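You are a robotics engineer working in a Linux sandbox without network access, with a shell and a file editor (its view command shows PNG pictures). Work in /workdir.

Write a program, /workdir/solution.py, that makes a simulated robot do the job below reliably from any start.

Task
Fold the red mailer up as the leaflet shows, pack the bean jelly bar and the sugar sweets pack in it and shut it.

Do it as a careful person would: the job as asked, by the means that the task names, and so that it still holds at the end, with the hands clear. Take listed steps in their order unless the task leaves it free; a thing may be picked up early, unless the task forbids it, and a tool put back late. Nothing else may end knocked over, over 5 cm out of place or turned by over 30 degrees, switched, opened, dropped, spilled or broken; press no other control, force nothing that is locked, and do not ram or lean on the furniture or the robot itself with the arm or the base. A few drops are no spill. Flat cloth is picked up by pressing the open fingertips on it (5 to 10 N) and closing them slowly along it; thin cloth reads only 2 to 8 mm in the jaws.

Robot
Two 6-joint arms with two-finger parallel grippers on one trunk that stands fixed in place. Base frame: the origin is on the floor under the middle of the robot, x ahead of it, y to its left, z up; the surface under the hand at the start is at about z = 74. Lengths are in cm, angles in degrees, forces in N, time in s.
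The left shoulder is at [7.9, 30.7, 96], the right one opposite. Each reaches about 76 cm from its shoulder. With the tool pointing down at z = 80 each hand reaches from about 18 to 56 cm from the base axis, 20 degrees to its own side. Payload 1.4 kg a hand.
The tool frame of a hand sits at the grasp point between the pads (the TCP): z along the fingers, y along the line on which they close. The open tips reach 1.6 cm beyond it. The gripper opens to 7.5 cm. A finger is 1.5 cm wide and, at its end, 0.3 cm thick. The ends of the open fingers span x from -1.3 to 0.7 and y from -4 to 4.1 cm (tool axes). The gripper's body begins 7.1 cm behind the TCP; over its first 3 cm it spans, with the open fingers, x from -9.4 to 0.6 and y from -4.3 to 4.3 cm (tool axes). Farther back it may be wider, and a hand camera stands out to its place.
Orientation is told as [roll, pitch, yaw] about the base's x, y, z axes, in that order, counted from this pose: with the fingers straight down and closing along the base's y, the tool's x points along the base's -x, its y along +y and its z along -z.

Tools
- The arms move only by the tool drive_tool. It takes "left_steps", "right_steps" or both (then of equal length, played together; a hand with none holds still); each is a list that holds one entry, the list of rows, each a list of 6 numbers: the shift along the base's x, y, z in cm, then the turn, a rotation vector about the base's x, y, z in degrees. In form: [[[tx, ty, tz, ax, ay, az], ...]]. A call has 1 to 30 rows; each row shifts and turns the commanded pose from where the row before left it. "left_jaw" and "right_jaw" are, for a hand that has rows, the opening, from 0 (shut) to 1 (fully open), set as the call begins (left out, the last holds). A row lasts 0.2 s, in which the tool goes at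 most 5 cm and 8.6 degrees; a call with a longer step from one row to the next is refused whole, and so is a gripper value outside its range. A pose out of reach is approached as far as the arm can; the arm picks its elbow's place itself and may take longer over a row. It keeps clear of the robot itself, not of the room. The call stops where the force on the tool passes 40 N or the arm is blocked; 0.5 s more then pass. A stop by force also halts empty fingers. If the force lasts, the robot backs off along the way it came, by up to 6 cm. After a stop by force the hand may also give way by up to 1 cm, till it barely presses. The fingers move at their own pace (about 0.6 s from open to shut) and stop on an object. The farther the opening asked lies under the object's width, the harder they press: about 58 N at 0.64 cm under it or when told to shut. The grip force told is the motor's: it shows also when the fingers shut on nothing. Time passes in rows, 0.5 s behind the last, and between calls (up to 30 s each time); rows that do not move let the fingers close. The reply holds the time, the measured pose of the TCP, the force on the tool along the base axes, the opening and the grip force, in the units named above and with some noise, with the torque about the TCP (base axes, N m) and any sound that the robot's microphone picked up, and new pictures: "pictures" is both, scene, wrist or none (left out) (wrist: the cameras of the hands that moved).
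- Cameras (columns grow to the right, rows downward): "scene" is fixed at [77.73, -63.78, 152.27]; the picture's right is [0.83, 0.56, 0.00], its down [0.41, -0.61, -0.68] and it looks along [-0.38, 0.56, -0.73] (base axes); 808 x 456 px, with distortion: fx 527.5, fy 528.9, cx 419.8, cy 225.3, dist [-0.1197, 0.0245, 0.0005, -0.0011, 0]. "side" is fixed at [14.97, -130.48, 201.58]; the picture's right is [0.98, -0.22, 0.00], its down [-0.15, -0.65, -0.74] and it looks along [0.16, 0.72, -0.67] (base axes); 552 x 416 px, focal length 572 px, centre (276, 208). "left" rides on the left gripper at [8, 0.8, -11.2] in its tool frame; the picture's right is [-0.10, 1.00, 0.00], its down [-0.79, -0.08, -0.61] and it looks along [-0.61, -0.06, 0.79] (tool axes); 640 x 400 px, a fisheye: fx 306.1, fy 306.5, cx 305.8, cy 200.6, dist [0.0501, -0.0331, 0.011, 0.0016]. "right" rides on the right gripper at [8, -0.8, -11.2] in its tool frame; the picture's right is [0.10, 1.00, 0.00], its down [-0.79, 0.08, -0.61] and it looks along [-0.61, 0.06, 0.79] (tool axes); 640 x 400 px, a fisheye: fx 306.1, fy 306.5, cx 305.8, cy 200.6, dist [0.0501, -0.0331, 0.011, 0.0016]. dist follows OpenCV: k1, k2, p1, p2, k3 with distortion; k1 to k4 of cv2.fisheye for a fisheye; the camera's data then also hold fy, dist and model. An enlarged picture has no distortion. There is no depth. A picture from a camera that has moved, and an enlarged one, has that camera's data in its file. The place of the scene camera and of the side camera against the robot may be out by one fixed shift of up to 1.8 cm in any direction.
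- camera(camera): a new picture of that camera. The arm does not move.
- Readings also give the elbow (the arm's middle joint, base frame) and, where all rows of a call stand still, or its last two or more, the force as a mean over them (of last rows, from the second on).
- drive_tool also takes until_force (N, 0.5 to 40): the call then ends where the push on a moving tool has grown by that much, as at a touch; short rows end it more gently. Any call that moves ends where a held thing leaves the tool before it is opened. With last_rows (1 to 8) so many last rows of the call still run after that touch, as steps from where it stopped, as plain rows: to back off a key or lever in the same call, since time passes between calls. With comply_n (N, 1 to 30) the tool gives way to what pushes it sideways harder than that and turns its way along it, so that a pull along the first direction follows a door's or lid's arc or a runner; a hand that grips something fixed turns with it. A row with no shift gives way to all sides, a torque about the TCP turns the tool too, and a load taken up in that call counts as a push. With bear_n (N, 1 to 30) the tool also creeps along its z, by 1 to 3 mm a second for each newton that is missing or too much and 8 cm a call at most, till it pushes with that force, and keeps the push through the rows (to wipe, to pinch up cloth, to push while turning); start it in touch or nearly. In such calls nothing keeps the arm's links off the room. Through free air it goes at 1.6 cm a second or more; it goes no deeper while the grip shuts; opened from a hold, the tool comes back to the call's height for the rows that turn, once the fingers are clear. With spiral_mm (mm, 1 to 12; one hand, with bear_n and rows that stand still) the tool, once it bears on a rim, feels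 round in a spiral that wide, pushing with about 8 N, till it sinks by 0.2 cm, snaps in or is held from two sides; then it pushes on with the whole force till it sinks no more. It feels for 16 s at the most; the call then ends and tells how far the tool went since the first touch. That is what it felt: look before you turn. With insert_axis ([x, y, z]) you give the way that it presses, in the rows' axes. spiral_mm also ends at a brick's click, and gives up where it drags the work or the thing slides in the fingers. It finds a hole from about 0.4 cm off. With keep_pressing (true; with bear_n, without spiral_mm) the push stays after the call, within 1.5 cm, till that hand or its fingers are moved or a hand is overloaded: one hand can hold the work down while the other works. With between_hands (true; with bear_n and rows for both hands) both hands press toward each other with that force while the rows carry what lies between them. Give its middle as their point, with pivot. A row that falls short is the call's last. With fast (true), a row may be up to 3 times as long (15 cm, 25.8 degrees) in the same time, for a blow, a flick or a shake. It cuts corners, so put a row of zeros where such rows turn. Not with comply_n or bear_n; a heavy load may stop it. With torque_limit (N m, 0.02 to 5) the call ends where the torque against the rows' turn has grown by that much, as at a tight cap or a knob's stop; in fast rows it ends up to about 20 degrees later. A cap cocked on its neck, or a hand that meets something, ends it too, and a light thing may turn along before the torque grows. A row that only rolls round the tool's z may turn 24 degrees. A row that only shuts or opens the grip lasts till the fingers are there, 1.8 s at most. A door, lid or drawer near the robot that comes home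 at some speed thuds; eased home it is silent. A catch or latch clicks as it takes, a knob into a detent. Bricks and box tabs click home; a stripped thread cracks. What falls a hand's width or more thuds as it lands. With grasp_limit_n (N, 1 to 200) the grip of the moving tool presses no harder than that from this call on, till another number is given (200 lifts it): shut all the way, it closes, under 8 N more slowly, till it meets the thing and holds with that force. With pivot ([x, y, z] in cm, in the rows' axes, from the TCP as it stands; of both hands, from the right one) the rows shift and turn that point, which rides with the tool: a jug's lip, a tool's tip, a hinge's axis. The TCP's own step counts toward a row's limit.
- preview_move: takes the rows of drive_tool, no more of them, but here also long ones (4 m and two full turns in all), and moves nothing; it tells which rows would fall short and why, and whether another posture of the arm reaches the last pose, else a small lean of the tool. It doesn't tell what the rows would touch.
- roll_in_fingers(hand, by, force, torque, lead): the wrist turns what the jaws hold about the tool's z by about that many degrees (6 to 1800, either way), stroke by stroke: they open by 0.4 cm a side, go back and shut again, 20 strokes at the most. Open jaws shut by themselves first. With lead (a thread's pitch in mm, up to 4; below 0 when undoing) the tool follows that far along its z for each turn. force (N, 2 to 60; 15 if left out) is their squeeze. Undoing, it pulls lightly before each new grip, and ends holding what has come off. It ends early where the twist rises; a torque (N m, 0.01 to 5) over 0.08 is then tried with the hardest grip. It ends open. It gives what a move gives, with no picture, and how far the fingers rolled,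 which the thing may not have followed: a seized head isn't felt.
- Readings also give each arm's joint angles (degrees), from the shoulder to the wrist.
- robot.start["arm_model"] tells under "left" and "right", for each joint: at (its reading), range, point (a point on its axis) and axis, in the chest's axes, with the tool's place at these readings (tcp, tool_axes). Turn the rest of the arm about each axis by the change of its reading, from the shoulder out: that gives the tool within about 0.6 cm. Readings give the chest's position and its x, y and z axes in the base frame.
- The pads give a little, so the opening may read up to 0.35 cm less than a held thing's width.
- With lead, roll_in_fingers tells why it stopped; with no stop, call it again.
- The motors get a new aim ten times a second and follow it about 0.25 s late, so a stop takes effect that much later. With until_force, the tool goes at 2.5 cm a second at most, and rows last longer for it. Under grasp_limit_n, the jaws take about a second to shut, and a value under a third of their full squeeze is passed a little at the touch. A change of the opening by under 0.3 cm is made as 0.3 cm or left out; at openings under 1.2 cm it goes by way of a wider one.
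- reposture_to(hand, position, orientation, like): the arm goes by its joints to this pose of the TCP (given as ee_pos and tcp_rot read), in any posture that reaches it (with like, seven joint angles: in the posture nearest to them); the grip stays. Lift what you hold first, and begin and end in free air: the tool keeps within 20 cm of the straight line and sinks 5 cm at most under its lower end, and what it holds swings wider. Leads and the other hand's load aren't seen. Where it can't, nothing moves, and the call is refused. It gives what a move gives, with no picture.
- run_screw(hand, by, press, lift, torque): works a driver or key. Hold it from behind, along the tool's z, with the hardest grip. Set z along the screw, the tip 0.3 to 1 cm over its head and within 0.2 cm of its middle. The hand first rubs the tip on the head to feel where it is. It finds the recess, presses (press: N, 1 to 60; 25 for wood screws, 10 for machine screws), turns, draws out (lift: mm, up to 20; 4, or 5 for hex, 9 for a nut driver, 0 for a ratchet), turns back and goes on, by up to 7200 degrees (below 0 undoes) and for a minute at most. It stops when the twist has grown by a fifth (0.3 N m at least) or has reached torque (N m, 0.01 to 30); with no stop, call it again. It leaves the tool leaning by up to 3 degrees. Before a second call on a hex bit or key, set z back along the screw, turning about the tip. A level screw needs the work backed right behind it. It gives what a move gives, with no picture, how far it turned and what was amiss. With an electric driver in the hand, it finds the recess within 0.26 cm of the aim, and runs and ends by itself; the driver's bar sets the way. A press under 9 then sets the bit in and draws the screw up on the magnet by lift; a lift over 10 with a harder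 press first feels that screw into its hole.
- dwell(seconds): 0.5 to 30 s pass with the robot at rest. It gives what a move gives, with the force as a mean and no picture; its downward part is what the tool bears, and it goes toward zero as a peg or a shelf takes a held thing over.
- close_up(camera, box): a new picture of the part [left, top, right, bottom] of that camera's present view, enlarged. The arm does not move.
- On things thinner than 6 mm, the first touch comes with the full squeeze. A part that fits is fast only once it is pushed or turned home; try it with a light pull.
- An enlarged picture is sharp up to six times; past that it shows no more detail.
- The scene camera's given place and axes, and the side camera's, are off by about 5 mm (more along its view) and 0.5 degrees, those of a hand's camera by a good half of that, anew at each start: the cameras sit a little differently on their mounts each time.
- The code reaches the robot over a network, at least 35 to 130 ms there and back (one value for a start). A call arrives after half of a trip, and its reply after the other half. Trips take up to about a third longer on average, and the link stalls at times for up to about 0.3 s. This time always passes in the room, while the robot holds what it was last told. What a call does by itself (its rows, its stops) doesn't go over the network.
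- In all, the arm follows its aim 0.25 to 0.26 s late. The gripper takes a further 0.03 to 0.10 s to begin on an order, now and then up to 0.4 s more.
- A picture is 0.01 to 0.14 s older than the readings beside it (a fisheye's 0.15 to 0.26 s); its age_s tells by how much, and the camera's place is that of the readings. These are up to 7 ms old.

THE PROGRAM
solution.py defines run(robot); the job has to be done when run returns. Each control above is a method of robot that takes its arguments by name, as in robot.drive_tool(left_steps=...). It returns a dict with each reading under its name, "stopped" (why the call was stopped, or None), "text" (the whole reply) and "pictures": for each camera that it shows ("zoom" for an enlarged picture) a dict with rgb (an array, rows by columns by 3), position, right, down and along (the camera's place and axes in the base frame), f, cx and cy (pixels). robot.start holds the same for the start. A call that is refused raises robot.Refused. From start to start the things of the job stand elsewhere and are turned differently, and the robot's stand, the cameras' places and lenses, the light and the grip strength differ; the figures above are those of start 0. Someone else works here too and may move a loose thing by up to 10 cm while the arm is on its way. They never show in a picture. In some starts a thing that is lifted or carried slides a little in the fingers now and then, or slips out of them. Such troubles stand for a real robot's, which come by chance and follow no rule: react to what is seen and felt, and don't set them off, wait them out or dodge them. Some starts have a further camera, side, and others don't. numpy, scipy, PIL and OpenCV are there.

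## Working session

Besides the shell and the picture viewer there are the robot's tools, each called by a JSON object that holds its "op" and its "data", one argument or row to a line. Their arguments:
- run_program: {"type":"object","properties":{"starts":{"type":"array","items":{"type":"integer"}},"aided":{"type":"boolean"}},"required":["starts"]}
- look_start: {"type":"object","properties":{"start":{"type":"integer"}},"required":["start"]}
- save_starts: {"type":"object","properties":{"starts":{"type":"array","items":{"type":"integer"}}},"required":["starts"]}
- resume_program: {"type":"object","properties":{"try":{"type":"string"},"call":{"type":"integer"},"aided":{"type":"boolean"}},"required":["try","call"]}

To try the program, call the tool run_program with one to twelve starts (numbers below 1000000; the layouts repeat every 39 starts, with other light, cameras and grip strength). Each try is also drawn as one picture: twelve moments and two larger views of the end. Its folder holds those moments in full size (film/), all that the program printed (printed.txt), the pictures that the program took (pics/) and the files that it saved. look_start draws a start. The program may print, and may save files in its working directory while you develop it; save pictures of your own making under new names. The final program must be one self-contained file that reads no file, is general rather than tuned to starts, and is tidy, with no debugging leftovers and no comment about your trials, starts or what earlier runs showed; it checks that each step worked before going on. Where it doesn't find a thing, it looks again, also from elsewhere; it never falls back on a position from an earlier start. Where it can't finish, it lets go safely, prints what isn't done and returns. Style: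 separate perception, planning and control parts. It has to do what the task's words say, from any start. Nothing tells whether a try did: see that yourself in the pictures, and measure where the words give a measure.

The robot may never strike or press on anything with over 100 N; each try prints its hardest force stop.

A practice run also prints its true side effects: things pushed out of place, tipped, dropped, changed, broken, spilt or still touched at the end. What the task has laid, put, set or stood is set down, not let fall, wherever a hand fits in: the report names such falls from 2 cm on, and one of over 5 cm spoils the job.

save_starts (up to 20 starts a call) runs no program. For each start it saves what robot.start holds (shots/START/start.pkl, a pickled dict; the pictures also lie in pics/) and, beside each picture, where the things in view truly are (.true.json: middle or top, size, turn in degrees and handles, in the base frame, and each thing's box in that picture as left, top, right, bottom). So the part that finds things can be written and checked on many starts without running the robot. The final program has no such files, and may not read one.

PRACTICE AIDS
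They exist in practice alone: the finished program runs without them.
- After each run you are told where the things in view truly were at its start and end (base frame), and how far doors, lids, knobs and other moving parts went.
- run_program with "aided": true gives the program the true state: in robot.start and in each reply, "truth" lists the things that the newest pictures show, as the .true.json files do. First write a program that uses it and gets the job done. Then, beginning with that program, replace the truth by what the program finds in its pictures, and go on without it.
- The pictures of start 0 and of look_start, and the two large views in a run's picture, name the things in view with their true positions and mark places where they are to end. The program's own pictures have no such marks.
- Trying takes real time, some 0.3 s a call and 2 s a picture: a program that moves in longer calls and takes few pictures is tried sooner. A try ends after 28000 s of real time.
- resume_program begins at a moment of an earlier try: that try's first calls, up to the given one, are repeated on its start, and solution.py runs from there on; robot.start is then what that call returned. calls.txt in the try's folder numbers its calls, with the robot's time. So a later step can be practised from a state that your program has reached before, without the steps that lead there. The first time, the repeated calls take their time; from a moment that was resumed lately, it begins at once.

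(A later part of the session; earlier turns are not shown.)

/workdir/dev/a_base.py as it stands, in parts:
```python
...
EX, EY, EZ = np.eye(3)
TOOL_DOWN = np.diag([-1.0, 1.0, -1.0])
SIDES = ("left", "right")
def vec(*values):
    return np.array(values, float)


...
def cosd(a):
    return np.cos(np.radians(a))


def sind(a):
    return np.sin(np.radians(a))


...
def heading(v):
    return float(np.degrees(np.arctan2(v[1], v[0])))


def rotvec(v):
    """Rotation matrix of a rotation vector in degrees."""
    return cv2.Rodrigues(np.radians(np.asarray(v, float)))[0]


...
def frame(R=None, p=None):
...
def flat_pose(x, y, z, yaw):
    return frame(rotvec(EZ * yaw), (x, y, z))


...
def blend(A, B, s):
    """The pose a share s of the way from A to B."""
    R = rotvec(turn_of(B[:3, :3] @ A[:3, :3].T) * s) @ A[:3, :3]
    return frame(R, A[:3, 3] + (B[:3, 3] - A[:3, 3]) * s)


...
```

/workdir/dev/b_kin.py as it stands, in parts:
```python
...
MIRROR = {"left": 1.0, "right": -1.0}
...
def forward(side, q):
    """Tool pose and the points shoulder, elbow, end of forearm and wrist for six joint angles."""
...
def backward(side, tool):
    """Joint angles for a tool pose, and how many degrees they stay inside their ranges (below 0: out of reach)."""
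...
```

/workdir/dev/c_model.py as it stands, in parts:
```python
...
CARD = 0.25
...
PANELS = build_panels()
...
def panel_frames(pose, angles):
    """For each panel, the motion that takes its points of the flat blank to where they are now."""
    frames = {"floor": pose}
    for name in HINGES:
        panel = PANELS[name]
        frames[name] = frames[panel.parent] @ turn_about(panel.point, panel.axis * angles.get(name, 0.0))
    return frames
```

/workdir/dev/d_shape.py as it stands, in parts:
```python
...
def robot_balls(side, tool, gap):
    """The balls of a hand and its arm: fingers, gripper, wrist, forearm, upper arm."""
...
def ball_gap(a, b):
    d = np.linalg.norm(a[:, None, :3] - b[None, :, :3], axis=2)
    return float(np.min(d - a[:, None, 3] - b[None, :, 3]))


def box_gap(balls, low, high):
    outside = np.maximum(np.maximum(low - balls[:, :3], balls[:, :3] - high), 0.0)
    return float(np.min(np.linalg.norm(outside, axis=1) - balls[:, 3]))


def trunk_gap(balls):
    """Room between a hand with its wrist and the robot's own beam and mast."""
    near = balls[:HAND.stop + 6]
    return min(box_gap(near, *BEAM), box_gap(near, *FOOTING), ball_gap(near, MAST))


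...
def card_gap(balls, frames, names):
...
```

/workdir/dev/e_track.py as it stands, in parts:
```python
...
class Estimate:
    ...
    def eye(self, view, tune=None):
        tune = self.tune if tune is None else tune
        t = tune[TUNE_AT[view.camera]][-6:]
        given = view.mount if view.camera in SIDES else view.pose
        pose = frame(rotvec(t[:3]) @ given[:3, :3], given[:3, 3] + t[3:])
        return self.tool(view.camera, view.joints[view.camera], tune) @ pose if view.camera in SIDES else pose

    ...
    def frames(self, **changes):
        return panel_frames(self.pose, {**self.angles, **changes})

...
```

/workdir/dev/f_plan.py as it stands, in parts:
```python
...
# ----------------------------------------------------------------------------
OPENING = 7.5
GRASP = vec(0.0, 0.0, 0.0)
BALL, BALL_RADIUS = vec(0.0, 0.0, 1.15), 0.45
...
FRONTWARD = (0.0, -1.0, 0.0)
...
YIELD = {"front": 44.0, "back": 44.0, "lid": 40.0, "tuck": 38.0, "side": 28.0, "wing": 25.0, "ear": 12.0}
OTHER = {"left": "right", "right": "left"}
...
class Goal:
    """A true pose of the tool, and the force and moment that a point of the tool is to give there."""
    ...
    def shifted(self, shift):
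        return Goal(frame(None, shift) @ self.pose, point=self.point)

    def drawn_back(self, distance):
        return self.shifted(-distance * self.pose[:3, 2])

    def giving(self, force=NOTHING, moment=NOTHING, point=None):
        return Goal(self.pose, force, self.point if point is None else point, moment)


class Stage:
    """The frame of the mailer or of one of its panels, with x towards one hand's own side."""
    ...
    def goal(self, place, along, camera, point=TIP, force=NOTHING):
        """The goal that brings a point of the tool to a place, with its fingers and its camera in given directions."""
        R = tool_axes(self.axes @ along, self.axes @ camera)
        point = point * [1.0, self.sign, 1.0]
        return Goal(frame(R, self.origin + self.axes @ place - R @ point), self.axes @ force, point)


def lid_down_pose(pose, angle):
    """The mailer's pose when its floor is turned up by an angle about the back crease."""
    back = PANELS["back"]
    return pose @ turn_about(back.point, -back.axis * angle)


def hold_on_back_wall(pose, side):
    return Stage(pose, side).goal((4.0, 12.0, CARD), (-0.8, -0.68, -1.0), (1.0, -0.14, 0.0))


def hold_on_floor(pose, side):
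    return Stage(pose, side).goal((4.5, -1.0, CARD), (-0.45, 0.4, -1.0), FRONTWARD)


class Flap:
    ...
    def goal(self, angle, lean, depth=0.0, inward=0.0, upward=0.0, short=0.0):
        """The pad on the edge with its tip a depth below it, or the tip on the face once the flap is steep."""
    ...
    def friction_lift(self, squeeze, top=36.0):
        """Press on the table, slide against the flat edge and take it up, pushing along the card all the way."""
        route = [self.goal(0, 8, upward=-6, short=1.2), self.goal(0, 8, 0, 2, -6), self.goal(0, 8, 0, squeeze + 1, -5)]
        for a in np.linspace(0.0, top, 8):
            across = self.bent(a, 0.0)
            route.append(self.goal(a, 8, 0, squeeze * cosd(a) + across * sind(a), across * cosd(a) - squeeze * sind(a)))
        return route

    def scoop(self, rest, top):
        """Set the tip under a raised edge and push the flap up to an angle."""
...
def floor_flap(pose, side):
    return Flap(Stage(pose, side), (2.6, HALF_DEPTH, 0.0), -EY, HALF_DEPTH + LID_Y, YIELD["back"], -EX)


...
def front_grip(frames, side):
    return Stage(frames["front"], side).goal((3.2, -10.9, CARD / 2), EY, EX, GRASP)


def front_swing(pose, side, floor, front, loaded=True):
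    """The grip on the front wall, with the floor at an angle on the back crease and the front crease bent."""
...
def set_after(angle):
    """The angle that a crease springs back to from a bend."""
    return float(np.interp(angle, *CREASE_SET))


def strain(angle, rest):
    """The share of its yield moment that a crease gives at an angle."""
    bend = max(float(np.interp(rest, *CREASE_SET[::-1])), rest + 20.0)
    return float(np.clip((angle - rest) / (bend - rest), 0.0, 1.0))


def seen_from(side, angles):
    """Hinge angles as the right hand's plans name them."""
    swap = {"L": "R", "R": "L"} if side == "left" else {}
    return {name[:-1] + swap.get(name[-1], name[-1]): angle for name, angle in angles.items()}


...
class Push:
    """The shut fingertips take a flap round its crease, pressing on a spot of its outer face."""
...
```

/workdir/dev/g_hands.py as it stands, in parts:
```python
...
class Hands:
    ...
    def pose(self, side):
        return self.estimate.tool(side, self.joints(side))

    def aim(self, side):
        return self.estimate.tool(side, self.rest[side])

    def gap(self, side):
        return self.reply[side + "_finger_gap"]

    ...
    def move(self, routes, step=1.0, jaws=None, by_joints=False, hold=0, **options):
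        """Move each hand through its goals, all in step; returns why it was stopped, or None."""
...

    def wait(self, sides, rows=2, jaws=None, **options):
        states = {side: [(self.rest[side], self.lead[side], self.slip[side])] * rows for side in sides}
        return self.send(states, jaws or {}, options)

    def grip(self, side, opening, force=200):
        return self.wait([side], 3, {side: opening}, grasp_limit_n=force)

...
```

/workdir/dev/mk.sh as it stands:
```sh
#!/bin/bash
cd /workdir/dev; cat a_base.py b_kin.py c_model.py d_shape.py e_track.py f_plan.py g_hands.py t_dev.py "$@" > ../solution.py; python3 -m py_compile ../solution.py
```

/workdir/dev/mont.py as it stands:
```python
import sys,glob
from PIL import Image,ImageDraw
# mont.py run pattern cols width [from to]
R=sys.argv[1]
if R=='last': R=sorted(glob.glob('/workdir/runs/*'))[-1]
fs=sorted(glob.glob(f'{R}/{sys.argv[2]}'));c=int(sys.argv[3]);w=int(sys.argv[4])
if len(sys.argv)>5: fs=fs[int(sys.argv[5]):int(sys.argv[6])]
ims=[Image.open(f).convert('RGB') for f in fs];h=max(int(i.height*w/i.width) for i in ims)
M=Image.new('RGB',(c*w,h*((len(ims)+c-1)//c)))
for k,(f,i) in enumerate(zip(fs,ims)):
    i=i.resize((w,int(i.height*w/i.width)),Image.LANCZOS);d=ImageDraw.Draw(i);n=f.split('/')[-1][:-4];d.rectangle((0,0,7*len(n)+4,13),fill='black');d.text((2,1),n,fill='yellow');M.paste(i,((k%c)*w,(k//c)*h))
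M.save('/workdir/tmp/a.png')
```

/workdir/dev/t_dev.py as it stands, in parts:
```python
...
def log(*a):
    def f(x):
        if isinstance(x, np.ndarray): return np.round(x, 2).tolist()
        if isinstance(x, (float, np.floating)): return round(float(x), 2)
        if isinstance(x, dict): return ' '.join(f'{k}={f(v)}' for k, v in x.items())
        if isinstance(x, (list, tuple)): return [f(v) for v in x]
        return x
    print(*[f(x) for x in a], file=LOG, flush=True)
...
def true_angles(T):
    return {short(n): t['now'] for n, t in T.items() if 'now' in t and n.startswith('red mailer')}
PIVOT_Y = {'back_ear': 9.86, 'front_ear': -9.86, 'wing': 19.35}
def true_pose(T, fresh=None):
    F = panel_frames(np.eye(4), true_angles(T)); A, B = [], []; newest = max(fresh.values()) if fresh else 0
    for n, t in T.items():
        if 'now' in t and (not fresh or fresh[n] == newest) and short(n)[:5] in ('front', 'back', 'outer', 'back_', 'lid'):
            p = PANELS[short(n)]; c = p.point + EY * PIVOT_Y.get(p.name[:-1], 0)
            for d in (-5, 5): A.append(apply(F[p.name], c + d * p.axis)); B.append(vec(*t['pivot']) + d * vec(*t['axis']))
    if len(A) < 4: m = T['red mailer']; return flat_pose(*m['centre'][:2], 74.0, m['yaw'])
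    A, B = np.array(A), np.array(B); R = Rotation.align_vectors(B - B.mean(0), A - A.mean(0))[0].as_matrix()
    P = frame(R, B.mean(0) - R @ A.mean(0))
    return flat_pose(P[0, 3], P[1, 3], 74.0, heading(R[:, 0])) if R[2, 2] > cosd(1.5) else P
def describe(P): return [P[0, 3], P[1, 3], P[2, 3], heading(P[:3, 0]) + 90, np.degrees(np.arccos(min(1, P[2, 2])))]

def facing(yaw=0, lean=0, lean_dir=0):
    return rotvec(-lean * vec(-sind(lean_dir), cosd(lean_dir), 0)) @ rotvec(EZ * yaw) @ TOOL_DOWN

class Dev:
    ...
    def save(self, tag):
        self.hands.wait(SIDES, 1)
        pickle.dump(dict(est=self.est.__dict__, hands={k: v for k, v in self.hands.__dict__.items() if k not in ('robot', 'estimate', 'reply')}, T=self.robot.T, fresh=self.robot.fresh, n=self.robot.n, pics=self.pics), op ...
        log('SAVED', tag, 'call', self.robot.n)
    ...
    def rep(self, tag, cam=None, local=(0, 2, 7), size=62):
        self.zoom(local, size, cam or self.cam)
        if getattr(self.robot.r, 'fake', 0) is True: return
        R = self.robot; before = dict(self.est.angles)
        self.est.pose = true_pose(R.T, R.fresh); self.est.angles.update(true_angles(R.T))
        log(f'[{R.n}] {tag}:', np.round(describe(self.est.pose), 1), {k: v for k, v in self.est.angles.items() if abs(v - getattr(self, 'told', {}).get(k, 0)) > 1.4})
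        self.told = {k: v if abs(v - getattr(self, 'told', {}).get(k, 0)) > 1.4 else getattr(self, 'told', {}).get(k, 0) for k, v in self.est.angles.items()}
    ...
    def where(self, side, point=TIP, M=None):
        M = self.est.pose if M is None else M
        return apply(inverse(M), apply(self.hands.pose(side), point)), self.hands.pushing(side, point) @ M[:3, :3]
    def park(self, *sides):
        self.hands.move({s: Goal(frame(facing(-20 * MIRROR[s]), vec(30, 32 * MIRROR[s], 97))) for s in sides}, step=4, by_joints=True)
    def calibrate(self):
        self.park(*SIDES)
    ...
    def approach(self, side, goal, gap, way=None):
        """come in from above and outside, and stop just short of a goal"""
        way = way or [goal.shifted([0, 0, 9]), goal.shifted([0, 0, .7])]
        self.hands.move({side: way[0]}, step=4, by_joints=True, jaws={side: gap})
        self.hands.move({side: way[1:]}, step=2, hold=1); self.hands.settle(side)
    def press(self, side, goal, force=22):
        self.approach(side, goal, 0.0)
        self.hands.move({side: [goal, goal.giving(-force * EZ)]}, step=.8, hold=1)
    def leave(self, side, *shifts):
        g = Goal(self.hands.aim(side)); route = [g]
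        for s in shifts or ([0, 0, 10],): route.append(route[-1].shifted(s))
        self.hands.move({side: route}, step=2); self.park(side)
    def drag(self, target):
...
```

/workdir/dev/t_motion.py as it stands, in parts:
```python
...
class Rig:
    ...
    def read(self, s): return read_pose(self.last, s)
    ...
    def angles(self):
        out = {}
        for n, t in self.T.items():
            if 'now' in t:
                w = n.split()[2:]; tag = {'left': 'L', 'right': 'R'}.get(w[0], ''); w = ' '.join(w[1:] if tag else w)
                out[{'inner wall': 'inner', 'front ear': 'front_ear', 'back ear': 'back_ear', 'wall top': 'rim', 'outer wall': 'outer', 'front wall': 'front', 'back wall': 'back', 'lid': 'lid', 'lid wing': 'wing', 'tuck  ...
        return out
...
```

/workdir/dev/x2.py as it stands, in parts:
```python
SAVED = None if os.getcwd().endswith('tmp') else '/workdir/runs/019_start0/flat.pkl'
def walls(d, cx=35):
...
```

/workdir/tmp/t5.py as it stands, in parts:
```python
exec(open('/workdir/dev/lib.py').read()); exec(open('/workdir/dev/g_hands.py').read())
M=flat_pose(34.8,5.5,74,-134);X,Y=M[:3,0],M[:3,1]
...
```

```bash
cd /workdir; python3 - <<'EOF'
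s=open('dev/f_plan.py').read()
s=s.replace('''def hold_on_floor(pose, side):
    return Stage(pose, side).goal((4.5, -1.0, CARD), (-0.45, 0.4, -1.0), FRONTWARD)
''','''def hold_on_floor(pose, side, spot=(4.5, -1.2), lean=(-0.12, 0.43)):
    return Stage(pose, side).goal((*spot, CARD), (*lean, -1.0), FRONTWARD)
''')
s+='''

FRONT_PUSH = Push("front", (4.0, -11.9), YIELD["front"], [(36, -0.1, 0.24, -56), (138, -0.37, 0.47, -22)])
EAR_PUSH = {"front": Push("front_earR", (15.3, -10.2), YIELD["ear"], [(-15, -0.2, 0.47, -65), (148, -1.1, 0.2, -40)]),
            "back": Push("back_earR", (15.3, 10.2), YIELD["ear"], [(-15, -0.75, -0.38, -61), (148, -0.6, 0.68, -71)])}
'''
open('dev/f_plan.py','w').write(s)
s=open('dev/t_dev.py').read()
s+='''    def fold(self, push, s, top, hold=None, extra=1.0, wait=3, steps=()):
        h, est = self.hands, self.est; M = est.pose; name = seen_from(s, {push.hinge: 0}).popitem()[0]; A = dict(est.angles); rest = A[name]
        def go(arc, step, rows):
            routes = {s: [push.goal(M, s, A, a, l) for a, l in arc]}
            if hold: routes[OTHER[s]] = [hold.giving(-22 * EZ - .5 * g.force * [1, 1, 0]) for g in routes[s]]
            r = h.move(routes, step=step, hold=rows)
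            if r: log('  STOP', r)
        G = push.goal(M, s, A, rest - 15)
        self.approach(s, G, 0.0, [G.drawn_back(7).shifted(3 * EZ), G.drawn_back(4), G])
        a0 = rest
        for t in (*steps, top):
            go([(a, strain(a, rest) * extra) for a in np.linspace(a0, t, 2 + int((t - a0) / 10))], 1.0, wait); est.angles[name] = a0 = t; self.rep(f'{name} at {t}'); log('    ', self.where(s, BALL, M))
        end = set_after(top)
        go([(a, strain(a, end)) for a in np.linspace(top, end - 18, 8)[1:]], 1.5, 1); est.angles[name] = end
        G = Goal(h.aim(s)); h.move({s: [G.drawn_back(4), G.drawn_back(7).shifted(3 * EZ)]}, step=2); self.rep(f'{name} free')
'''
open('dev/t_dev.py','w').write(s)
EOF
cat > dev/x5.py <<'EOF'
SAVED = None if os.getcwd().endswith('tmp') else '/workdir/runs/019_start0/flat.pkl'
def back_fold(d, cx=35):
    h, est = d.hands, d.est; s = 'right'
    d.drag(flat_pose(cx, -11, 74, -55)); d.park(*SIDES)
    M = est.pose
    d.press('left', hold_on_back_wall(M, 'left')); d.rep('held'); M = est.pose
    flap = floor_flap(M, s)
    def predict(a): est.pose = lid_down_pose(M, a); est.angles['back'] = a
    for squeeze in (6.5, 8):
        route = flap.friction_lift(squeeze)
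        d.approach(s, route[0], 7.5)
        h.move({s: route[:3]}, step=.5, hold=1)
        h.move({s: route[3:]}, step=.6, hold=1)
        h.move({s: [flap.goal(26, 8, 0, 4, 0), flap.goal(16, 8, 0, short=2)]}, step=1, hold=1); predict(7); d.rep('free')
        if est.angles['back'] > 3: break
        h.move({s: route[0].shifted([0, 0, 8])}, step=1)
    else: return False
    route = flap.scoop(est.angles['back'], 120)
    h.move({s: route[0]}, step=1.5); h.move({s: route[1:]}, step=1.0, hold=2)
    def steep(a, share, load=1.):
        n = vec(0, sind(a), cosd(a)); radial = vec(0, -cosd(a), sind(a)); F = 2.5 * load * (n - share * radial)
        return flap.goal(a, 42, 1.8, F[1], F[2])
    h.move({s: steep(120, 1)}, hold=2); predict(120); d.rep('120')
    g = Goal(h.aim('left')); h.move({'left': [g, g.shifted([0, 0, .6])]}, step=1, hold=1)
    d.leave('left', M[:3, :3] @ vec(-8, 9, 3), M[:3, :3] @ vec(-8, 6, 10))
    h.move({s: [steep(a, np.tan(np.radians(165 - a))) for a in (128, 136, 144, 150)]}, step=1.2, hold=4); predict(140); d.rep('deep')
    h.move({s: [steep(a, min(1, np.tan(np.radians(165 - a))), strain(a, 88)) for a in np.arange(140, 65, -10)]}, step=1.5, hold=1); predict(90)
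    d.leave(s, M[:3, :3] @ vec(0, -2, 5)); d.rep('free'); d.save('up'); return True
def front_fold(d):
    h, est = d.hands, d.est; s = 'right'
    a0 = est.angles['back']; M = lid_down_pose(est.pose, -a0); M = flat_pose(M[0, 3], M[1, 3], 74, heading(M[:3, 0]))
    G = front_grip(est.frames(), s)
    d.approach(s, G, 4.5, [G.drawn_back(5), G]); h.grip(s, 0, 40); d.rep('gripped'); log('  gap', h.gap(s))
    N = flat_pose(38, 0, 74, -115)
    route = [front_swing(frame(None, .6 * EZ) @ blend(M, N, u), s, a0 + (52 - a0) * u, 0, False) for u in (0, .25, .5, .75, 1)]
    h.move({s: route}, step=2, hold=1); est.pose = lid_down_pose(N, 52); d.rep('turned')
    route = [front_swing(N, s, 52, 0, False)] + [front_swing(N, s, 52 * (1 - u), 90 * u + 10) for u in (.1, .25, .5, .75, 1)]
    h.move({s: route}, step=1.2, hold=2); est.pose = N; est.angles['front'] = 100; d.rep('front 100')
    K = flat_pose(38, 0, 74, -90)
    route = [front_swing(blend(N, K, u), s, 0, 100 - 45 * u).giving(-3.3 * (1 - u) * EZ) for u in (0, .5, 1)]
    h.move({s: route}, step=1.5, hold=2); est.pose = K; est.angles['front'] = 55; d.rep('front 55')
    h.grip(s, 3); h.move({s: Goal(h.aim(s)).drawn_back(4)}, step=2); h.move({s: Goal(h.aim(s)).shifted([4, -6, 6])}, step=2); d.park(s); d.rep('walls'); d.save('walls')
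    hold = hold_on_floor(est.pose, 'left', (1.5, 1.7), (-.2, .64)); d.press('left', hold); d.rep('held')
    d.fold(FRONT_PUSH, s, 142, hold, steps=(100,)); d.park(s); d.leave('left'); d.save('front')
def run(robot):
    d = Dev(robot, SAVED)
    if back_fold(d): front_fold(d)
EOF
dev/mk.sh x5.py && python3 tmp/dry.py 0
```

```text
36 {'lcard': -1.6} ['move:854', 'back_fold:1082', 'run:1105']
37 {'lslack': -1.7, 'lcard': 0.1} ['move:854', 'leave:1026', 'back_fold:1083', 'run:1105']
38 {'lslack': -1.0} ['move:854', 'park:1005', 'leave:1026', 'back_fold:1083']
62 {'lcard': -0.3} ['move:854', 'approach:1018', 'press:1021', 'front_fold:1101']
63 {'lcard': 0.9} ['move:854', 'approach:1019', 'press:1021', 'front_fold:1101']
64 {'ltrunk': 0.1} ['move:854', 'press:1022', 'front_fold:1101', 'run:1105']
68 {'ltrunk': -1.4} ['move:854', 'go:1049', 'fold:1055', 'front_fold:1102']
70 {'ltrunk': -1.6} ['move:854', 'go:1049', 'fold:1055', 'front_fold:1102']
72 {'ltrunk': -1.0} ['move:854', 'go:1049', 'fold:1057', 'front_fold:1102']
76 {'ltrunk': 1.0, 'lcard': -2.5} ['move:854', 'leave:1026', 'front_fold:1102', 'run:1105']
77 {'lcard': -0.1} ['move:854', 'park:1005', 'leave:1026', 'front_fold:1102']
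calls 79 rows 628
```

```bash
cd /workdir; python3 - <<'EOF'
s=open('dev/g_hands.py').read()
s=s.replace('''    def wait(self''','''    def travel(self, side, goal, gap=None, obstacles=()):
        """Go through free air to a goal, round whatever is in the way."""
        gap = self.gap(side) if gap is None else gap
        room = Room(self.estimate, side, max(gap, self.gap(side)), self.balls(OTHER[side]), obstacles)
        return self.move({side: room.way(self.aim(side), goal)}, step=4.0, by_joints=True, jaws={side: gap})

    def wait(self''')
open('dev/g_hands.py','w').write(s)
s=open('dev/f_plan.py').read()
s=s.replace('''def lid_down_pose''','''def parked(side):
    m = MIRROR[side]
    return Goal(frame(rotvec(-20.0 * m * EZ) @ TOOL_DOWN, vec(30.0, 32.0 * m, 97.0)))


class Room:
    """What one arm has to keep clear of: the table, the mailer, other things, the trunk and the other arm."""

    def __init__(self, estimate, side, gap, other, obstacles):
        self.side, self.gap, self.other, self.obstacles = side, gap, other, obstacles
        self.estimate, self.frames = estimate, estimate.frames()

    def at(self, tool):
        balls = robot_balls(self.side, tool, self.gap)
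        return min(card_gap(balls, self.frames, PANELS), trunk_gap(balls), ball_gap(balls, self.other),
                   np.min(balls[:, 2] - balls[:, 3]) - TABLE, backward(self.side, tool)[1] / 2 + 1.0,
                   *(box_gap(balls, low, high) for low, high in self.obstacles))

    def shortfall(self, poses, worst):
        """By how much a way along joint paths comes nearer to things than is wanted, or than its ends are."""
        q = [backward(self.side, pose)[0] for pose in poses]
        path = [forward(self.side, a + (b - a) * s)[0] for a, b in zip(q, q[1:])
                for s in np.linspace(0, 1, 3 + int(np.abs(b - a).max() / 5))]
        ends = [(self.at(pose), pose[:3, 3]) for pose in (poses[0], poses[-1])]
        short = 0.0
        for tool in path:
            wanted = min(WANTED_ROOM, *(room + 0.25 * np.linalg.norm(tool[:3, 3] - p) for room, p in ends))
            short = max(short, wanted - self.at(tool))
            if short >= worst:
                break
        return short

    def way(self, start, goal):
        random = np.random.default_rng(0)
        best, least = [], self.shortfall([start, goal.pose], np.inf)
        for attempt in range(150):
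            if least < 0.2 + 0.005 * attempt:
                break
            shares = [random.uniform(0.2, 0.8)] if attempt % 3 == 0 else random.uniform((0, 0.6), (0.4, 1))
            vias = []
            for share in shares:
                via = blend(blend(start, goal.pose, share), parked(self.side).pose, random.uniform(0, 1) ** 2)
                shift = random.normal((0.0, MIRROR[self.side], 1.5), 1.0) * (1.5 + attempt / 40)
                vias.append(frame(None, shift) @ via)
            short = self.shortfall([start, *vias, goal.pose], least)
            if short < least:
                best, least = vias, short
        return [Goal(via) for via in best] + [goal]


def lid_down_pose''',1)
s=s.replace('OPENING = 7.5\n','TABLE = 74.0\nWANTED_ROOM = 2.5\nOPENING = 7.5\n')
open('dev/f_plan.py','w').write(s)
s=open('dev/t_dev.py').read()
s=s.replace('''        self.hands.move({s: Goal(frame(facing(-20 * MIRROR[s]), vec(30, 32 * MIRROR[s], 97))) for s in sides}, step=4, by_joints=True)
''','''        for s in sides: self.hands.travel(s, parked(s))
''')
s=s.replace('''self.hands.move({side: way[0]}, step=4, by_joints=True, jaws={side: gap})''','self.hands.travel(side, way[0], gap)')
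s=s.replace('''self.approach(side, goal, 0.0)
''','''self.approach(side, goal, 0.0, [goal.drawn_back(4).shifted(.7 * EZ), goal.shifted(.7 * EZ)])
''')
s=s.replace('''        g = Goal(self.hands.aim(side)); route = [g]
        for s in shifts or ([0, 0, 10],): route.append(route[-1].shifted(s))''','''        g = Goal(self.hands.aim(side)); route = [g, g.shifted(.7 * EZ)]
        for s in shifts or (-4 * g.pose[:3, 2],): route.append(route[-1].shifted(s))''')
open('dev/t_dev.py','w').write(s)
s=open('dev/x5.py').read()
s=s.replace("d.leave('left', M[:3, :3] @ vec(-8, 9, 3), M[:3, :3] @ vec(-8, 6, 10))","d.leave('left', M[:3, :3] @ vec(-5, 5, 2))").replace('flat_pose(38, 0','flat_pose(40, 0')
open('dev/x5.py','w').write(s)
EOF
dev/mk.sh x5.py && time python3 tmp/dry.py 0
```

```text
37 {'lcard': -1.6} ['move:906', 'back_fold:1140', 'run:1163']
38 {'lcard': -0.1} ['move:906', 'leave:1084', 'back_fold:1141', 'run:1163']
51 {'rcard': 0.5} ['move:906', 'front_fold:1152', 'run:1163']
64 {'lcard': 0.7} ['move:906', 'approach:1077', 'press:1079', 'front_fold:1159']
69 {'ltrunk': 0.5} ['move:906', 'go:1107', 'fold:1113', 'front_fold:1160']
71 {'ltrunk': 0.3} ['move:906', 'go:1107', 'fold:1113', 'front_fold:1160']
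73 {'ltrunk': 1.0} ['move:906', 'go:1107', 'fold:1115', 'front_fold:1160']
77 {'lcard': -2.8} ['move:906', 'leave:1084', 'front_fold:1160', 'run:1163']
calls 80 rows 623
real	0m3.375s
user	0m3.598s
sys	0m0.111s
```

{"op": "resume_program", "data": {
  "try": "019_start0",
  "call": 57,
  "aided": true
}}

```text
start 0: the program ran to its end; ended at 220 s after 70 calls; force stops 0; side effects: none; picture: runs/024_start0/film.png
truly, at the start (base frame, cm): red mailer middle [33.7, -12.4, 74.1], turned -80.0 degrees; bean jelly bar middle [48.9, 19.3, 74.9], turned 72.0 degrees; red mailer inside top [34.1, -12.3, 74.3], turned -80.0 degrees; sugar sweets pack middle [55.3, -33.0, 74.9], turned 94.0 degrees; red mailer right inner wall middle [37.3, -33.0, 74.1], turned to 0.0 degrees (shut 90.0, open 0.0); red mailer right front ear middle [26.5, -27.4, 74.1], turned to -0.0 degrees (shut 90.0, open 0.0); red mailer right wall top middle [36.7, -29.6, 74.1], turned to 0.0 degrees (shut 90.0, open 0.0); red mailer right outer wall middle [36.1, -26.2, 74.1], turned to 0.0 degrees (shut 90.0, open 0.0); red mailer left inner wall middle [30.0, 8.2, 74.1], turned to 0.0 degrees (shut 90.0, open 0.0); red mailer left wall top middle [30.6, 4.8, 74.1], turned to 0.0 degrees (shut 90.0, open 0.0); red mailer right back ear middle [45.5, -24.0, 74.1], turned to 0.0 degrees (shut 90.0, open 0.0); red mailer left outer wall middle [31.2, 1.4, 74.1], turned to 0.0 degrees (shut 90.0, open 0.0); red mailer left back ear middle [40.9, 2.5, 74.1], turned to 0.0 degrees (shut 90.0, open 0.0); red mailer front wall middle [24.0, -14.1, 74.1], turned to 0.0 degrees (shut 90.0, open 0.0)
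truly, at the end (base frame, cm): red mailer middle [37.8, -3.9, 80.6], turned -87.0 degrees; bean jelly bar middle [47.7, 21.3, 74.9], turned 58.0 degrees; red mailer inside top [38.0, -3.9, 80.2], turned -87.0 degrees; sugar sweets pack middle [55.3, -33.0, 74.9], turned 94.0 degrees; red mailer right front ear middle [36.1, -17.5, 89.9], turned to -0.0 degrees (shut 90.0, open 0.0); red mailer right inner wall middle [38.9, -24.8, 80.6], turned to -0.0 degrees (shut 90.0, open 0.0); red mailer right wall top middle [38.7, -21.4, 80.6], turned to -0.0 degrees (shut 90.0, open 0.0); red mailer right outer wall middle [38.6, -17.9, 80.6], turned to -0.1 degrees (shut 90.0, open 0.0); red mailer left inner wall middle [36.6, 17.0, 80.6], turned to -0.0 degrees (shut 90.0, open 0.0); red mailer left front ear middle [34.7, 9.4, 90.0], turned to 1.2 degrees (shut 90.0, open 0.0); red mailer left wall top middle [36.8, 13.6, 80.6], turned to 0.0 degrees (shut 90.0, open 0.0); red mailer left outer wall middle [37.0, 10.1, 80.6], turned to -0.5 degrees (shut 90.0, open 0.0); red mailer front wall middle [35.3, -4.0, 90.0], turned to 1.5 degrees (shut 90.0, open 0.0); red mailer right back ear middle [43.3, -17.1, 74.2], turned to 0.3 degrees (shut 90.0, open 0.0); red mailer left back ear middle [41.8, 9.8, 74.2], turned to 1.2 degrees (shut 90.0, open 0.0); red mailer right lid wing middle [53.1, -15.1, 74.8], turned to 0.1 degrees (shut 90.0, open 0.0)
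truly, parts that move: red mailer right inner wall turns from 90 (shut) to 0 (open) degrees: 0 at the start, 0 to 0 on the way, -0 at the end; red mailer right front ear turns from 90 (shut) to 0 (open) degrees: -0 at the start, -0 to -0 on the way, -0 at the end; red mailer right wall top turns from 90 (shut) to 0 (open) degrees: 0 at the start, 0 to 0 on the way, -0 at the end; red mailer right outer wall turns from 90 (shut) to 0 (open) degrees: 0 at the start, -0.1 to 0 on the way, -0.1 at the end; red mailer left inner wall turns from 90 (shut) to 0 (open) degrees: 0 at the start, 0 to 0 on the way, -0 at the end; red mailer left wall top turns from 90 (shut) to 0 (open) degrees: 0 at the start, 0 to 0 on the way, 0 at the end; red mailer right back ear turns from 90 (shut) to 0 (open) degrees: 0 at the start, -3.7 to 0.3 on the way, 0.3 at the end; red mailer left outer wall turns from 90 (shut) to 0 (open) degrees: 0 at the start, -0.5 to 0.1 on the way, -0.5 at the end
```

```bash
cd /workdir; cat runs/024_start0/log.txt; python3 dev/mont.py last 'pics/*zoom.png' 4 400 2 14
```

```text
[64] dragged: [34.2, -10.5, 74.0, 31.1, 0.0] 
[72] held: [34.2, -10.5, 74.0, 31.1, 0.0] 
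[78] free: [34.2, -10.5, 74.9, 31.1, 7.6] back=7.5
[83] 120: [42.7, -5.4, 80.0, 31.2, 121.0] front=2.7 back=120.6
[88] deep: [45.6, -3.6, 79.0, 31.2, 160.0] back=137.8 lid=22.0 back_earR=-3.7
[92] free: [40.0, -7.0, 80.6, 31.1, 87.6] back_earR=-0.7
SAVED up call 93
  [94] right hand out of reach, approached as far as the arm can: row 8 (row 8: joint 4 at its end (1 is at the shoulder); short by 1.5 cm and 6.0 degrees)
[97] gripped: [40.9, -6.4, 81.5, 31.0, 92.3] back=85.7 lid=6.6
  gap 0.0
  [98] right hand out of reach, approached as far as the arm can: row 2 (row 2: joint 4 at its end (1 is at the shoulder); short by 1.7 cm and 6.0 degrees)
[99] turned: [41.5, -6.1, 81.5, 31.0, 98.5] back=91.8
[102] front 100: [42.0, -3.7, 80.4, 4.4, 113.7] back=113.3 front_earL=1.5
[104] front 55: [37.7, -3.9, 80.6, 3.1, 74.7] back=74.5
[109] walls: [37.7, -3.9, 80.6, 3.1, 74.7] 
SAVED walls call 110
  [111] left hand out of reach, approached as far as the arm can: row 5 (row 5: joint 4 at its end (1 is at the shoulder); short by 3.8 cm and 6.0 degrees)
  [112] left hand out of reach, approached as far as the arm can: row 3 (row 3: joint 4 at its end (1 is at the shoulder); short by 0.9 cm and 2.0 degrees)
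  [113] left hand out of reach, approached as far as the arm can: row 4 (row 4: joint 4 at its end (1 is at the shoulder); short by 0.7 cm and 1.0 degrees)
[114] held: [37.7, -3.9, 80.6, 3.1, 74.8] 
  [115] right hand out of reach, approached as far as the arm can: row 3 (row 3: joint 4 at its end (1 is at the shoulder); short by 1.3 cm and 5.0 degrees)
  [116] right hand out of reach, approached as far as the arm can: row 1 (row 1: joint 4 at its end (1 is at the shoulder); short by 1.4 cm and 6.0 degrees)
  [117] right hand out of reach, approached as far as the arm can: row 1 (row 1: joint 4 at its end (1 is at the shoulder); short by 0.7 cm and 3.0 degrees)
  STOP out of reach
[118] front at 100: [37.7, -3.9, 80.6, 3.1, 74.8] 
     [[25.44, -16.91, -3.62], [0.0, 0.0, 0.0]]
  [119] right hand out of reach, approached as far as the arm can: row 1 (row 1: joint 4 at its end (1 is at the shoulder); short by 0.6 cm and 2.0 degrees)
  STOP out of reach
[120] front at 142: [37.7, -3.9, 80.6, 3.1, 74.8] 
     [[25.23, -16.5, -3.59], [0.0, 0.0, 0.0]]
  [121] right hand out of reach, approached as far as the arm can: row 1 (row 1: joint 4 at its end (1 is at the shoulder); short by 1.2 cm and 3.0 degrees)
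  STOP out of reach
  [122] right hand out of reach, approached as far as the arm can: row 1 (row 1: joint 4 at its end (1 is at the shoulder); short by 1.8 cm and 1.0 degrees)
[123] front free: [37.7, -3.9, 80.6, 3.1, 74.8] 
  [125] left hand out of reach, approached as far as the arm can: row 2 (row 2: joint 4 at its end (1 is at the shoulder); short by 0.9 cm and 0.0 degrees)
SAVED front call 127
```

View /workdir/tmp/a.png

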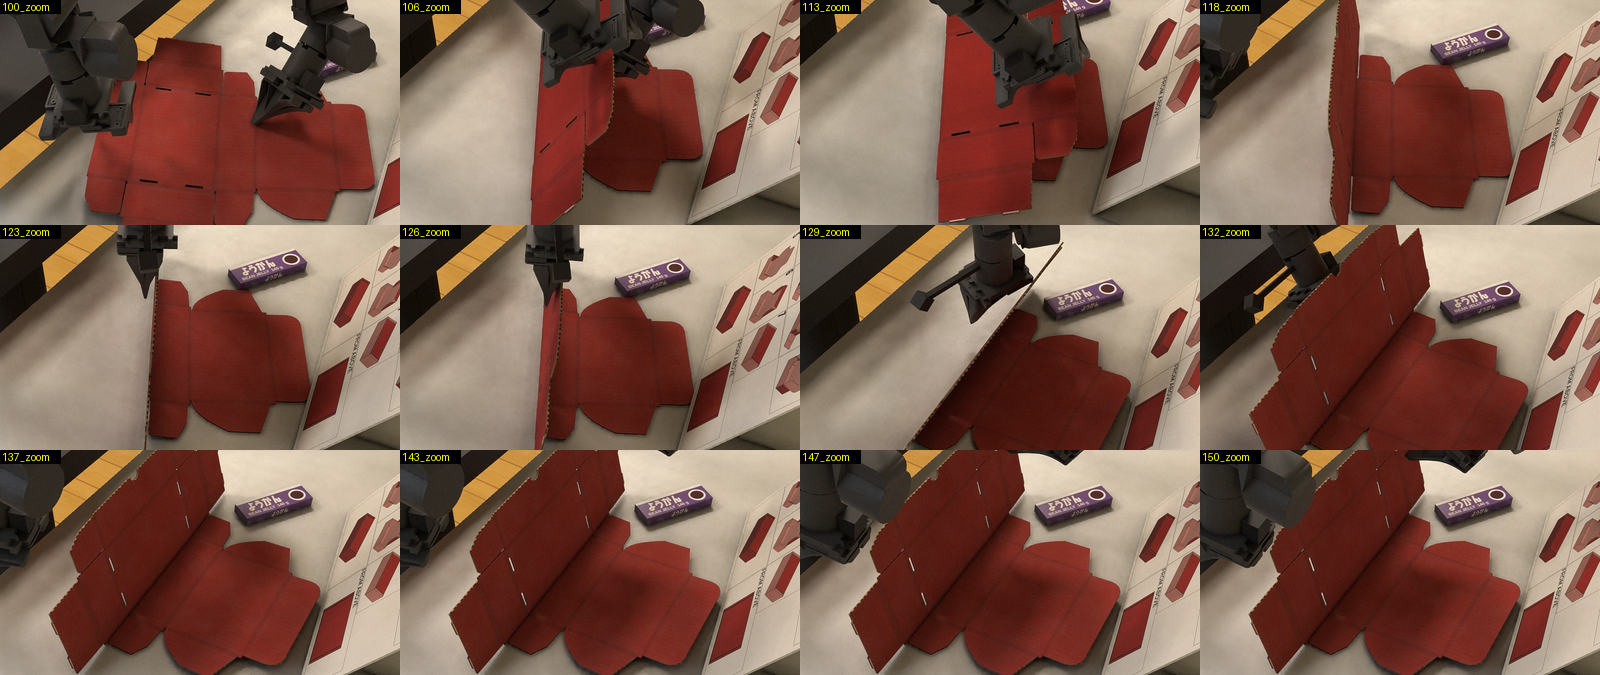

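```bash
cd /workdir; python3 - <<'EOF'
s=open('dev/t_dev.py').read()
s=s.replace('''        self.est.pose = true_pose(R.T, R.fresh); self.est.angles.update(true_angles(R.T))
''','''        self.est.angles.update(true_angles({n: t for n, t in R.T.items() if R.fresh[n] == R.n}))
        self.est.pose = true_pose(R.T, R.fresh, self.est.angles)
        stale = [k for k in ('front', 'back', 'lid') if k not in true_angles({n: t for n, t in R.T.items() if R.fresh[n] == R.n})]
        if stale: tag += f' (unseen {stale})'
''')
s=s.replace('''def true_pose(T, fresh=None):
    F = panel_frames(np.eye(4), true_angles(T));''','''def true_pose(T, fresh=None, angles=None):
    F = panel_frames(np.eye(4), angles or true_angles(T));''')
s=s.replace("('front', 'back', 'outer', 'back_', 'lid')","('front', 'back', 'outer')")
open('dev/t_dev.py','w').write(s)
s=open('dev/x5.py').read()
s=s[:s.index('def run(')]+'''def run(robot):
    d = Dev(robot, '/workdir/runs/024_start0/up.pkl'); d.est.angles['back'] = 78; d.rep('start', 'side'); front_fold(d)
'''
s=s.replace("a0 = est.angles['back']; M =","a0 = describe(est.pose)[4]; M =").replace("log('  gap', h.gap(s))\n","log('  gap', h.gap(s))\n    if h.gap(s) < 0.0: return\n")
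open('dev/x5.py','w').write(s)
EOF
dev/mk.sh x5.py
```

```text
(no output)
```

{"op": "resume_program", "data": {
  "try": "024_start0",
  "call": 36,
  "aided": true
}}

```text
start 0: the program ran to its end; ended at 102 s after 36 calls; force stops 0; side effects: none; picture: runs/025_start0/film.png
truly, at the start (base frame, cm): red mailer middle [33.7, -12.4, 74.1], turned -80.0 degrees; bean jelly bar middle [48.9, 19.3, 74.9], turned 72.0 degrees; red mailer inside top [34.1, -12.3, 74.3], turned -80.0 degrees; sugar sweets pack middle [55.3, -33.0, 74.9], turned 94.0 degrees; red mailer right inner wall middle [37.3, -33.0, 74.1], turned to 0.0 degrees (shut 90.0, open 0.0); red mailer right front ear middle [26.5, -27.4, 74.1], turned to -0.0 degrees (shut 90.0, open 0.0); red mailer right wall top middle [36.7, -29.6, 74.1], turned to 0.0 degrees (shut 90.0, open 0.0); red mailer right outer wall middle [36.1, -26.2, 74.1], turned to 0.0 degrees (shut 90.0, open 0.0); red mailer left inner wall middle [30.0, 8.2, 74.1], turned to 0.0 degrees (shut 90.0, open 0.0); red mailer left wall top middle [30.6, 4.8, 74.1], turned to 0.0 degrees (shut 90.0, open 0.0); red mailer right back ear middle [45.5, -24.0, 74.1], turned to 0.0 degrees (shut 90.0, open 0.0); red mailer left outer wall middle [31.2, 1.4, 74.1], turned to 0.0 degrees (shut 90.0, open 0.0); red mailer left back ear middle [40.9, 2.5, 74.1], turned to 0.0 degrees (shut 90.0, open 0.0); red mailer front wall middle [24.0, -14.1, 74.1], turned to 0.0 degrees (shut 90.0, open 0.0)
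truly, at the end (base frame, cm): red mailer middle [40.5, -28.9, 74.2], turned -52.0 degrees; bean jelly bar middle [48.8, 19.3, 74.9], turned 71.0 degrees; red mailer inside top [40.8, -28.7, 74.3], turned -52.0 degrees; sugar sweets pack middle [65.2, -49.2, 74.9], turned 120.0 degrees; red mailer front wall middle [32.9, -35.0, 74.2], turned to -0.0 degrees (shut 90.0, open 0.0); red mailer left front ear middle [24.6, -24.3, 74.2], turned to 0.0 degrees (shut 90.0, open 0.0); red mailer left outer wall middle [31.9, -17.9, 74.2], turned to -0.0 degrees (shut 90.0, open 0.0); red mailer left wall top middle [29.7, -15.2, 74.2], turned to 0.0 degrees (shut 90.0, open 0.0); red mailer left inner wall middle [27.6, -12.5, 74.2], turned to 0.0 degrees (shut 90.0, open 0.0); red mailer back wall middle [48.2, -22.8, 74.2], turned to 0.0 degrees (shut 90.0, open 0.0); red mailer right front ear middle [41.3, -45.5, 74.2], turned to 0.0 degrees (shut 90.0, open 0.0); red mailer left back ear middle [39.8, -12.3, 74.2], turned to 0.0 degrees (shut 90.0, open 0.0); red mailer right outer wall middle [49.2, -39.9, 74.2], turned to 0.0 degrees (shut 90.0, open 0.0); red mailer right wall top middle [51.4, -42.6, 74.2], turned to 0.0 degrees (shut 90.0, open 0.0); red mailer right back ear middle [56.5, -33.5, 74.2], turned to 0.3 degrees (shut 90.0, open 0.0); red mailer right inner wall middle [53.5, -45.3, 74.2], turned to -0.0 degrees (shut 90.0, open 0.0)
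truly, parts that move: red mailer right inner wall turns from 90 (shut) to 0 (open) degrees: 0 at the start, 0 to 0 on the way, -0 at the end; red mailer right front ear turns from 90 (shut) to 0 (open) degrees: -0 at the start, -0 to -0 on the way, 0 at the end; red mailer right wall top turns from 90 (shut) to 0 (open) degrees: 0 at the start, 0 to 0 on the way, 0 at the end; red mailer right outer wall turns from 90 (shut) to 0 (open) degrees: 0 at the start, 0 to 0.1 on the way, 0 at the end; red mailer left inner wall turns from 90 (shut) to 0 (open) degrees: 0 at the start, 0 to 0 on the way, 0 at the end; red mailer left wall top turns from 90 (shut) to 0 (open) degrees: 0 at the start, 0 to 0 on the way, 0 at the end; red mailer right back ear turns from 90 (shut) to 0 (open) degrees: 0 at the start, 0 to 0.3 on the way, 0.3 at the end; red mailer left outer wall turns from 90 (shut) to 0 (open) degrees: 0 at the start, 0 to 0.1 on the way, -0 at the end
```

{"op": "resume_program", "data": {
  "try": "024_start0",
  "call": 93,
  "aided": true
}}

```text
start 0: the program ran to its end; ended at 238 s after 39 calls; force stops 0; side effects: none; picture: runs/026_start0/film.png
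truly, at the start (base frame, cm): red mailer middle [33.7, -12.4, 74.1], turned -80.0 degrees; bean jelly bar middle [48.9, 19.3, 74.9], turned 72.0 degrees; red mailer inside top [34.1, -12.3, 74.3], turned -80.0 degrees; sugar sweets pack middle [55.3, -33.0, 74.9], turned 94.0 degrees; red mailer right inner wall middle [37.3, -33.0, 74.1], turned to 0.0 degrees (shut 90.0, open 0.0); red mailer right front ear middle [26.5, -27.4, 74.1], turned to -0.0 degrees (shut 90.0, open 0.0); red mailer right wall top middle [36.7, -29.6, 74.1], turned to 0.0 degrees (shut 90.0, open 0.0); red mailer right outer wall middle [36.1, -26.2, 74.1], turned to 0.0 degrees (shut 90.0, open 0.0); red mailer left inner wall middle [30.0, 8.2, 74.1], turned to 0.0 degrees (shut 90.0, open 0.0); red mailer left wall top middle [30.6, 4.8, 74.1], turned to 0.0 degrees (shut 90.0, open 0.0); red mailer right back ear middle [45.5, -24.0, 74.1], turned to 0.0 degrees (shut 90.0, open 0.0); red mailer left outer wall middle [31.2, 1.4, 74.1], turned to 0.0 degrees (shut 90.0, open 0.0); red mailer left back ear middle [40.9, 2.5, 74.1], turned to 0.0 degrees (shut 90.0, open 0.0); red mailer front wall middle [24.0, -14.1, 74.1], turned to 0.0 degrees (shut 90.0, open 0.0)
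truly, at the end (base frame, cm): red mailer middle [40.1, -2.8, 75.2], turned -87.0 degrees; bean jelly bar middle [56.2, 21.7, 74.9], turned 98.0 degrees; red mailer inside top [40.5, -2.8, 75.3], turned -87.0 degrees; sugar sweets pack middle [55.3, -33.0, 74.9], turned 94.0 degrees; red mailer right front ear middle [32.7, -16.7, 78.9], turned to 0.0 degrees (shut 90.0, open 0.0); red mailer right inner wall middle [41.1, -23.7, 75.2], turned to -0.0 degrees (shut 90.0, open 0.0); red mailer right wall top middle [40.9, -20.3, 75.2], turned to -0.0 degrees (shut 90.0, open 0.0); red mailer left inner wall middle [39.0, 18.1, 75.2], turned to -0.4 degrees (shut 90.0, open 0.0); red mailer left front ear middle [31.4, 10.3, 78.8], turned to 0.0 degrees (shut 90.0, open 0.0); red mailer right outer wall middle [40.7, -16.8, 75.2], turned to 0.0 degrees (shut 90.0, open 0.0); red mailer left wall top middle [39.2, 14.7, 75.2], turned to -0.3 degrees (shut 90.0, open 0.0); red mailer left outer wall middle [39.4, 11.2, 75.2], turned to 0.3 degrees (shut 90.0, open 0.0); red mailer front wall middle [32.0, -3.2, 78.9], turned to 53.7 degrees (shut 90.0, open 0.0); red mailer right back ear middle [50.3, -15.8, 74.2], turned to 0.1 degrees (shut 90.0, open 0.0); red mailer left back ear middle [49.0, 11.1, 74.2], turned to 0.1 degrees (shut 90.0, open 0.0); red mailer right lid wing middle [60.1, -13.9, 74.6], turned to 0.4 degrees (shut 90.0, open 0.0)
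truly, parts that move: red mailer right inner wall turns from 90 (shut) to 0 (open) degrees: 0 at the start, 0 to 0 on the way, -0 at the end; red mailer right front ear turns from 90 (shut) to 0 (open) degrees: -0 at the start, -0 to -0 on the way, 0 at the end; red mailer right wall top turns from 90 (shut) to 0 (open) degrees: 0 at the start, 0 to 0 on the way, -0 at the end; red mailer right outer wall turns from 90 (shut) to 0 (open) degrees: 0 at the start, -0.1 to 0.3 on the way, 0 at the end; red mailer left inner wall turns from 90 (shut) to 0 (open) degrees: 0 at the start, -2 to 0 on the way, -0.4 at the end; red mailer left wall top turns from 90 (shut) to 0 (open) degrees: 0 at the start, -2.3 to 0 on the way, -0.3 at the end; red mailer right back ear turns from 90 (shut) to 0 (open) degrees: 0 at the start, -3.7 to 0.1 on the way, 0.1 at the end; red mailer left outer wall turns from 90 (shut) to 0 (open) degrees: 0 at the start, -2.2 to 0.6 on the way, 0.3 at the end
```

```bash
cd /workdir; cat $(ls -d runs/* | tail -1)/log.txt; python3 dev/mont.py last 'pics/*zoom.png' 4 400 -11 99
```

```text
[94] start (unseen ['back', 'lid']): [39.9, -7.1, 81.4, 31.1, 82.0] front=1.5 back=78 lid=22.0
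[99] gripped: [40.0, -7.1, 81.4, 31.1, 82.6] lid=5.9
  gap 0.22
[101] turned (unseen ['lid']): [41.5, -0.1, 79.7, -23.9, 56.2] front=-3.3 back=55.0 outerL=-2.2 rimL=-2.3 innerL=-2.0
[103] front 100 (unseen ['lid']): [39.0, 0.4, 74.0, -23.7, 0.0] front=101.6 back=-0.0 outerL=0.6 rimL=-0.5
[105] front 55 (unseen ['lid']): [39.8, -1.0, 74.0, -2.5, 0.0] front=55.2 innerL=-0.4
[110] walls (unseen ['lid']): [40.9, -3.3, 76.7, 4.7, 21.2] front=50.9 back=18.7
SAVED walls call 111
[117] held: [40.0, -2.8, 74.0, 2.8, 0.0] back=8.0 lid=4.1
[123] front at 100: [39.9, -2.8, 74.0, 2.8, 0.0] front=53.7
     [[3.57, -0.91, 7.92], [-0.53, 1.2, -2.16]]
[125] front at 142: [39.9, -2.8, 74.0, 2.8, 0.0] 
     [[5.43, -0.44, 3.53], [-0.88, 0.25, -1.57]]
[128] front free: [39.9, -2.8, 74.0, 2.8, 0.0] 
SAVED front call 132
```

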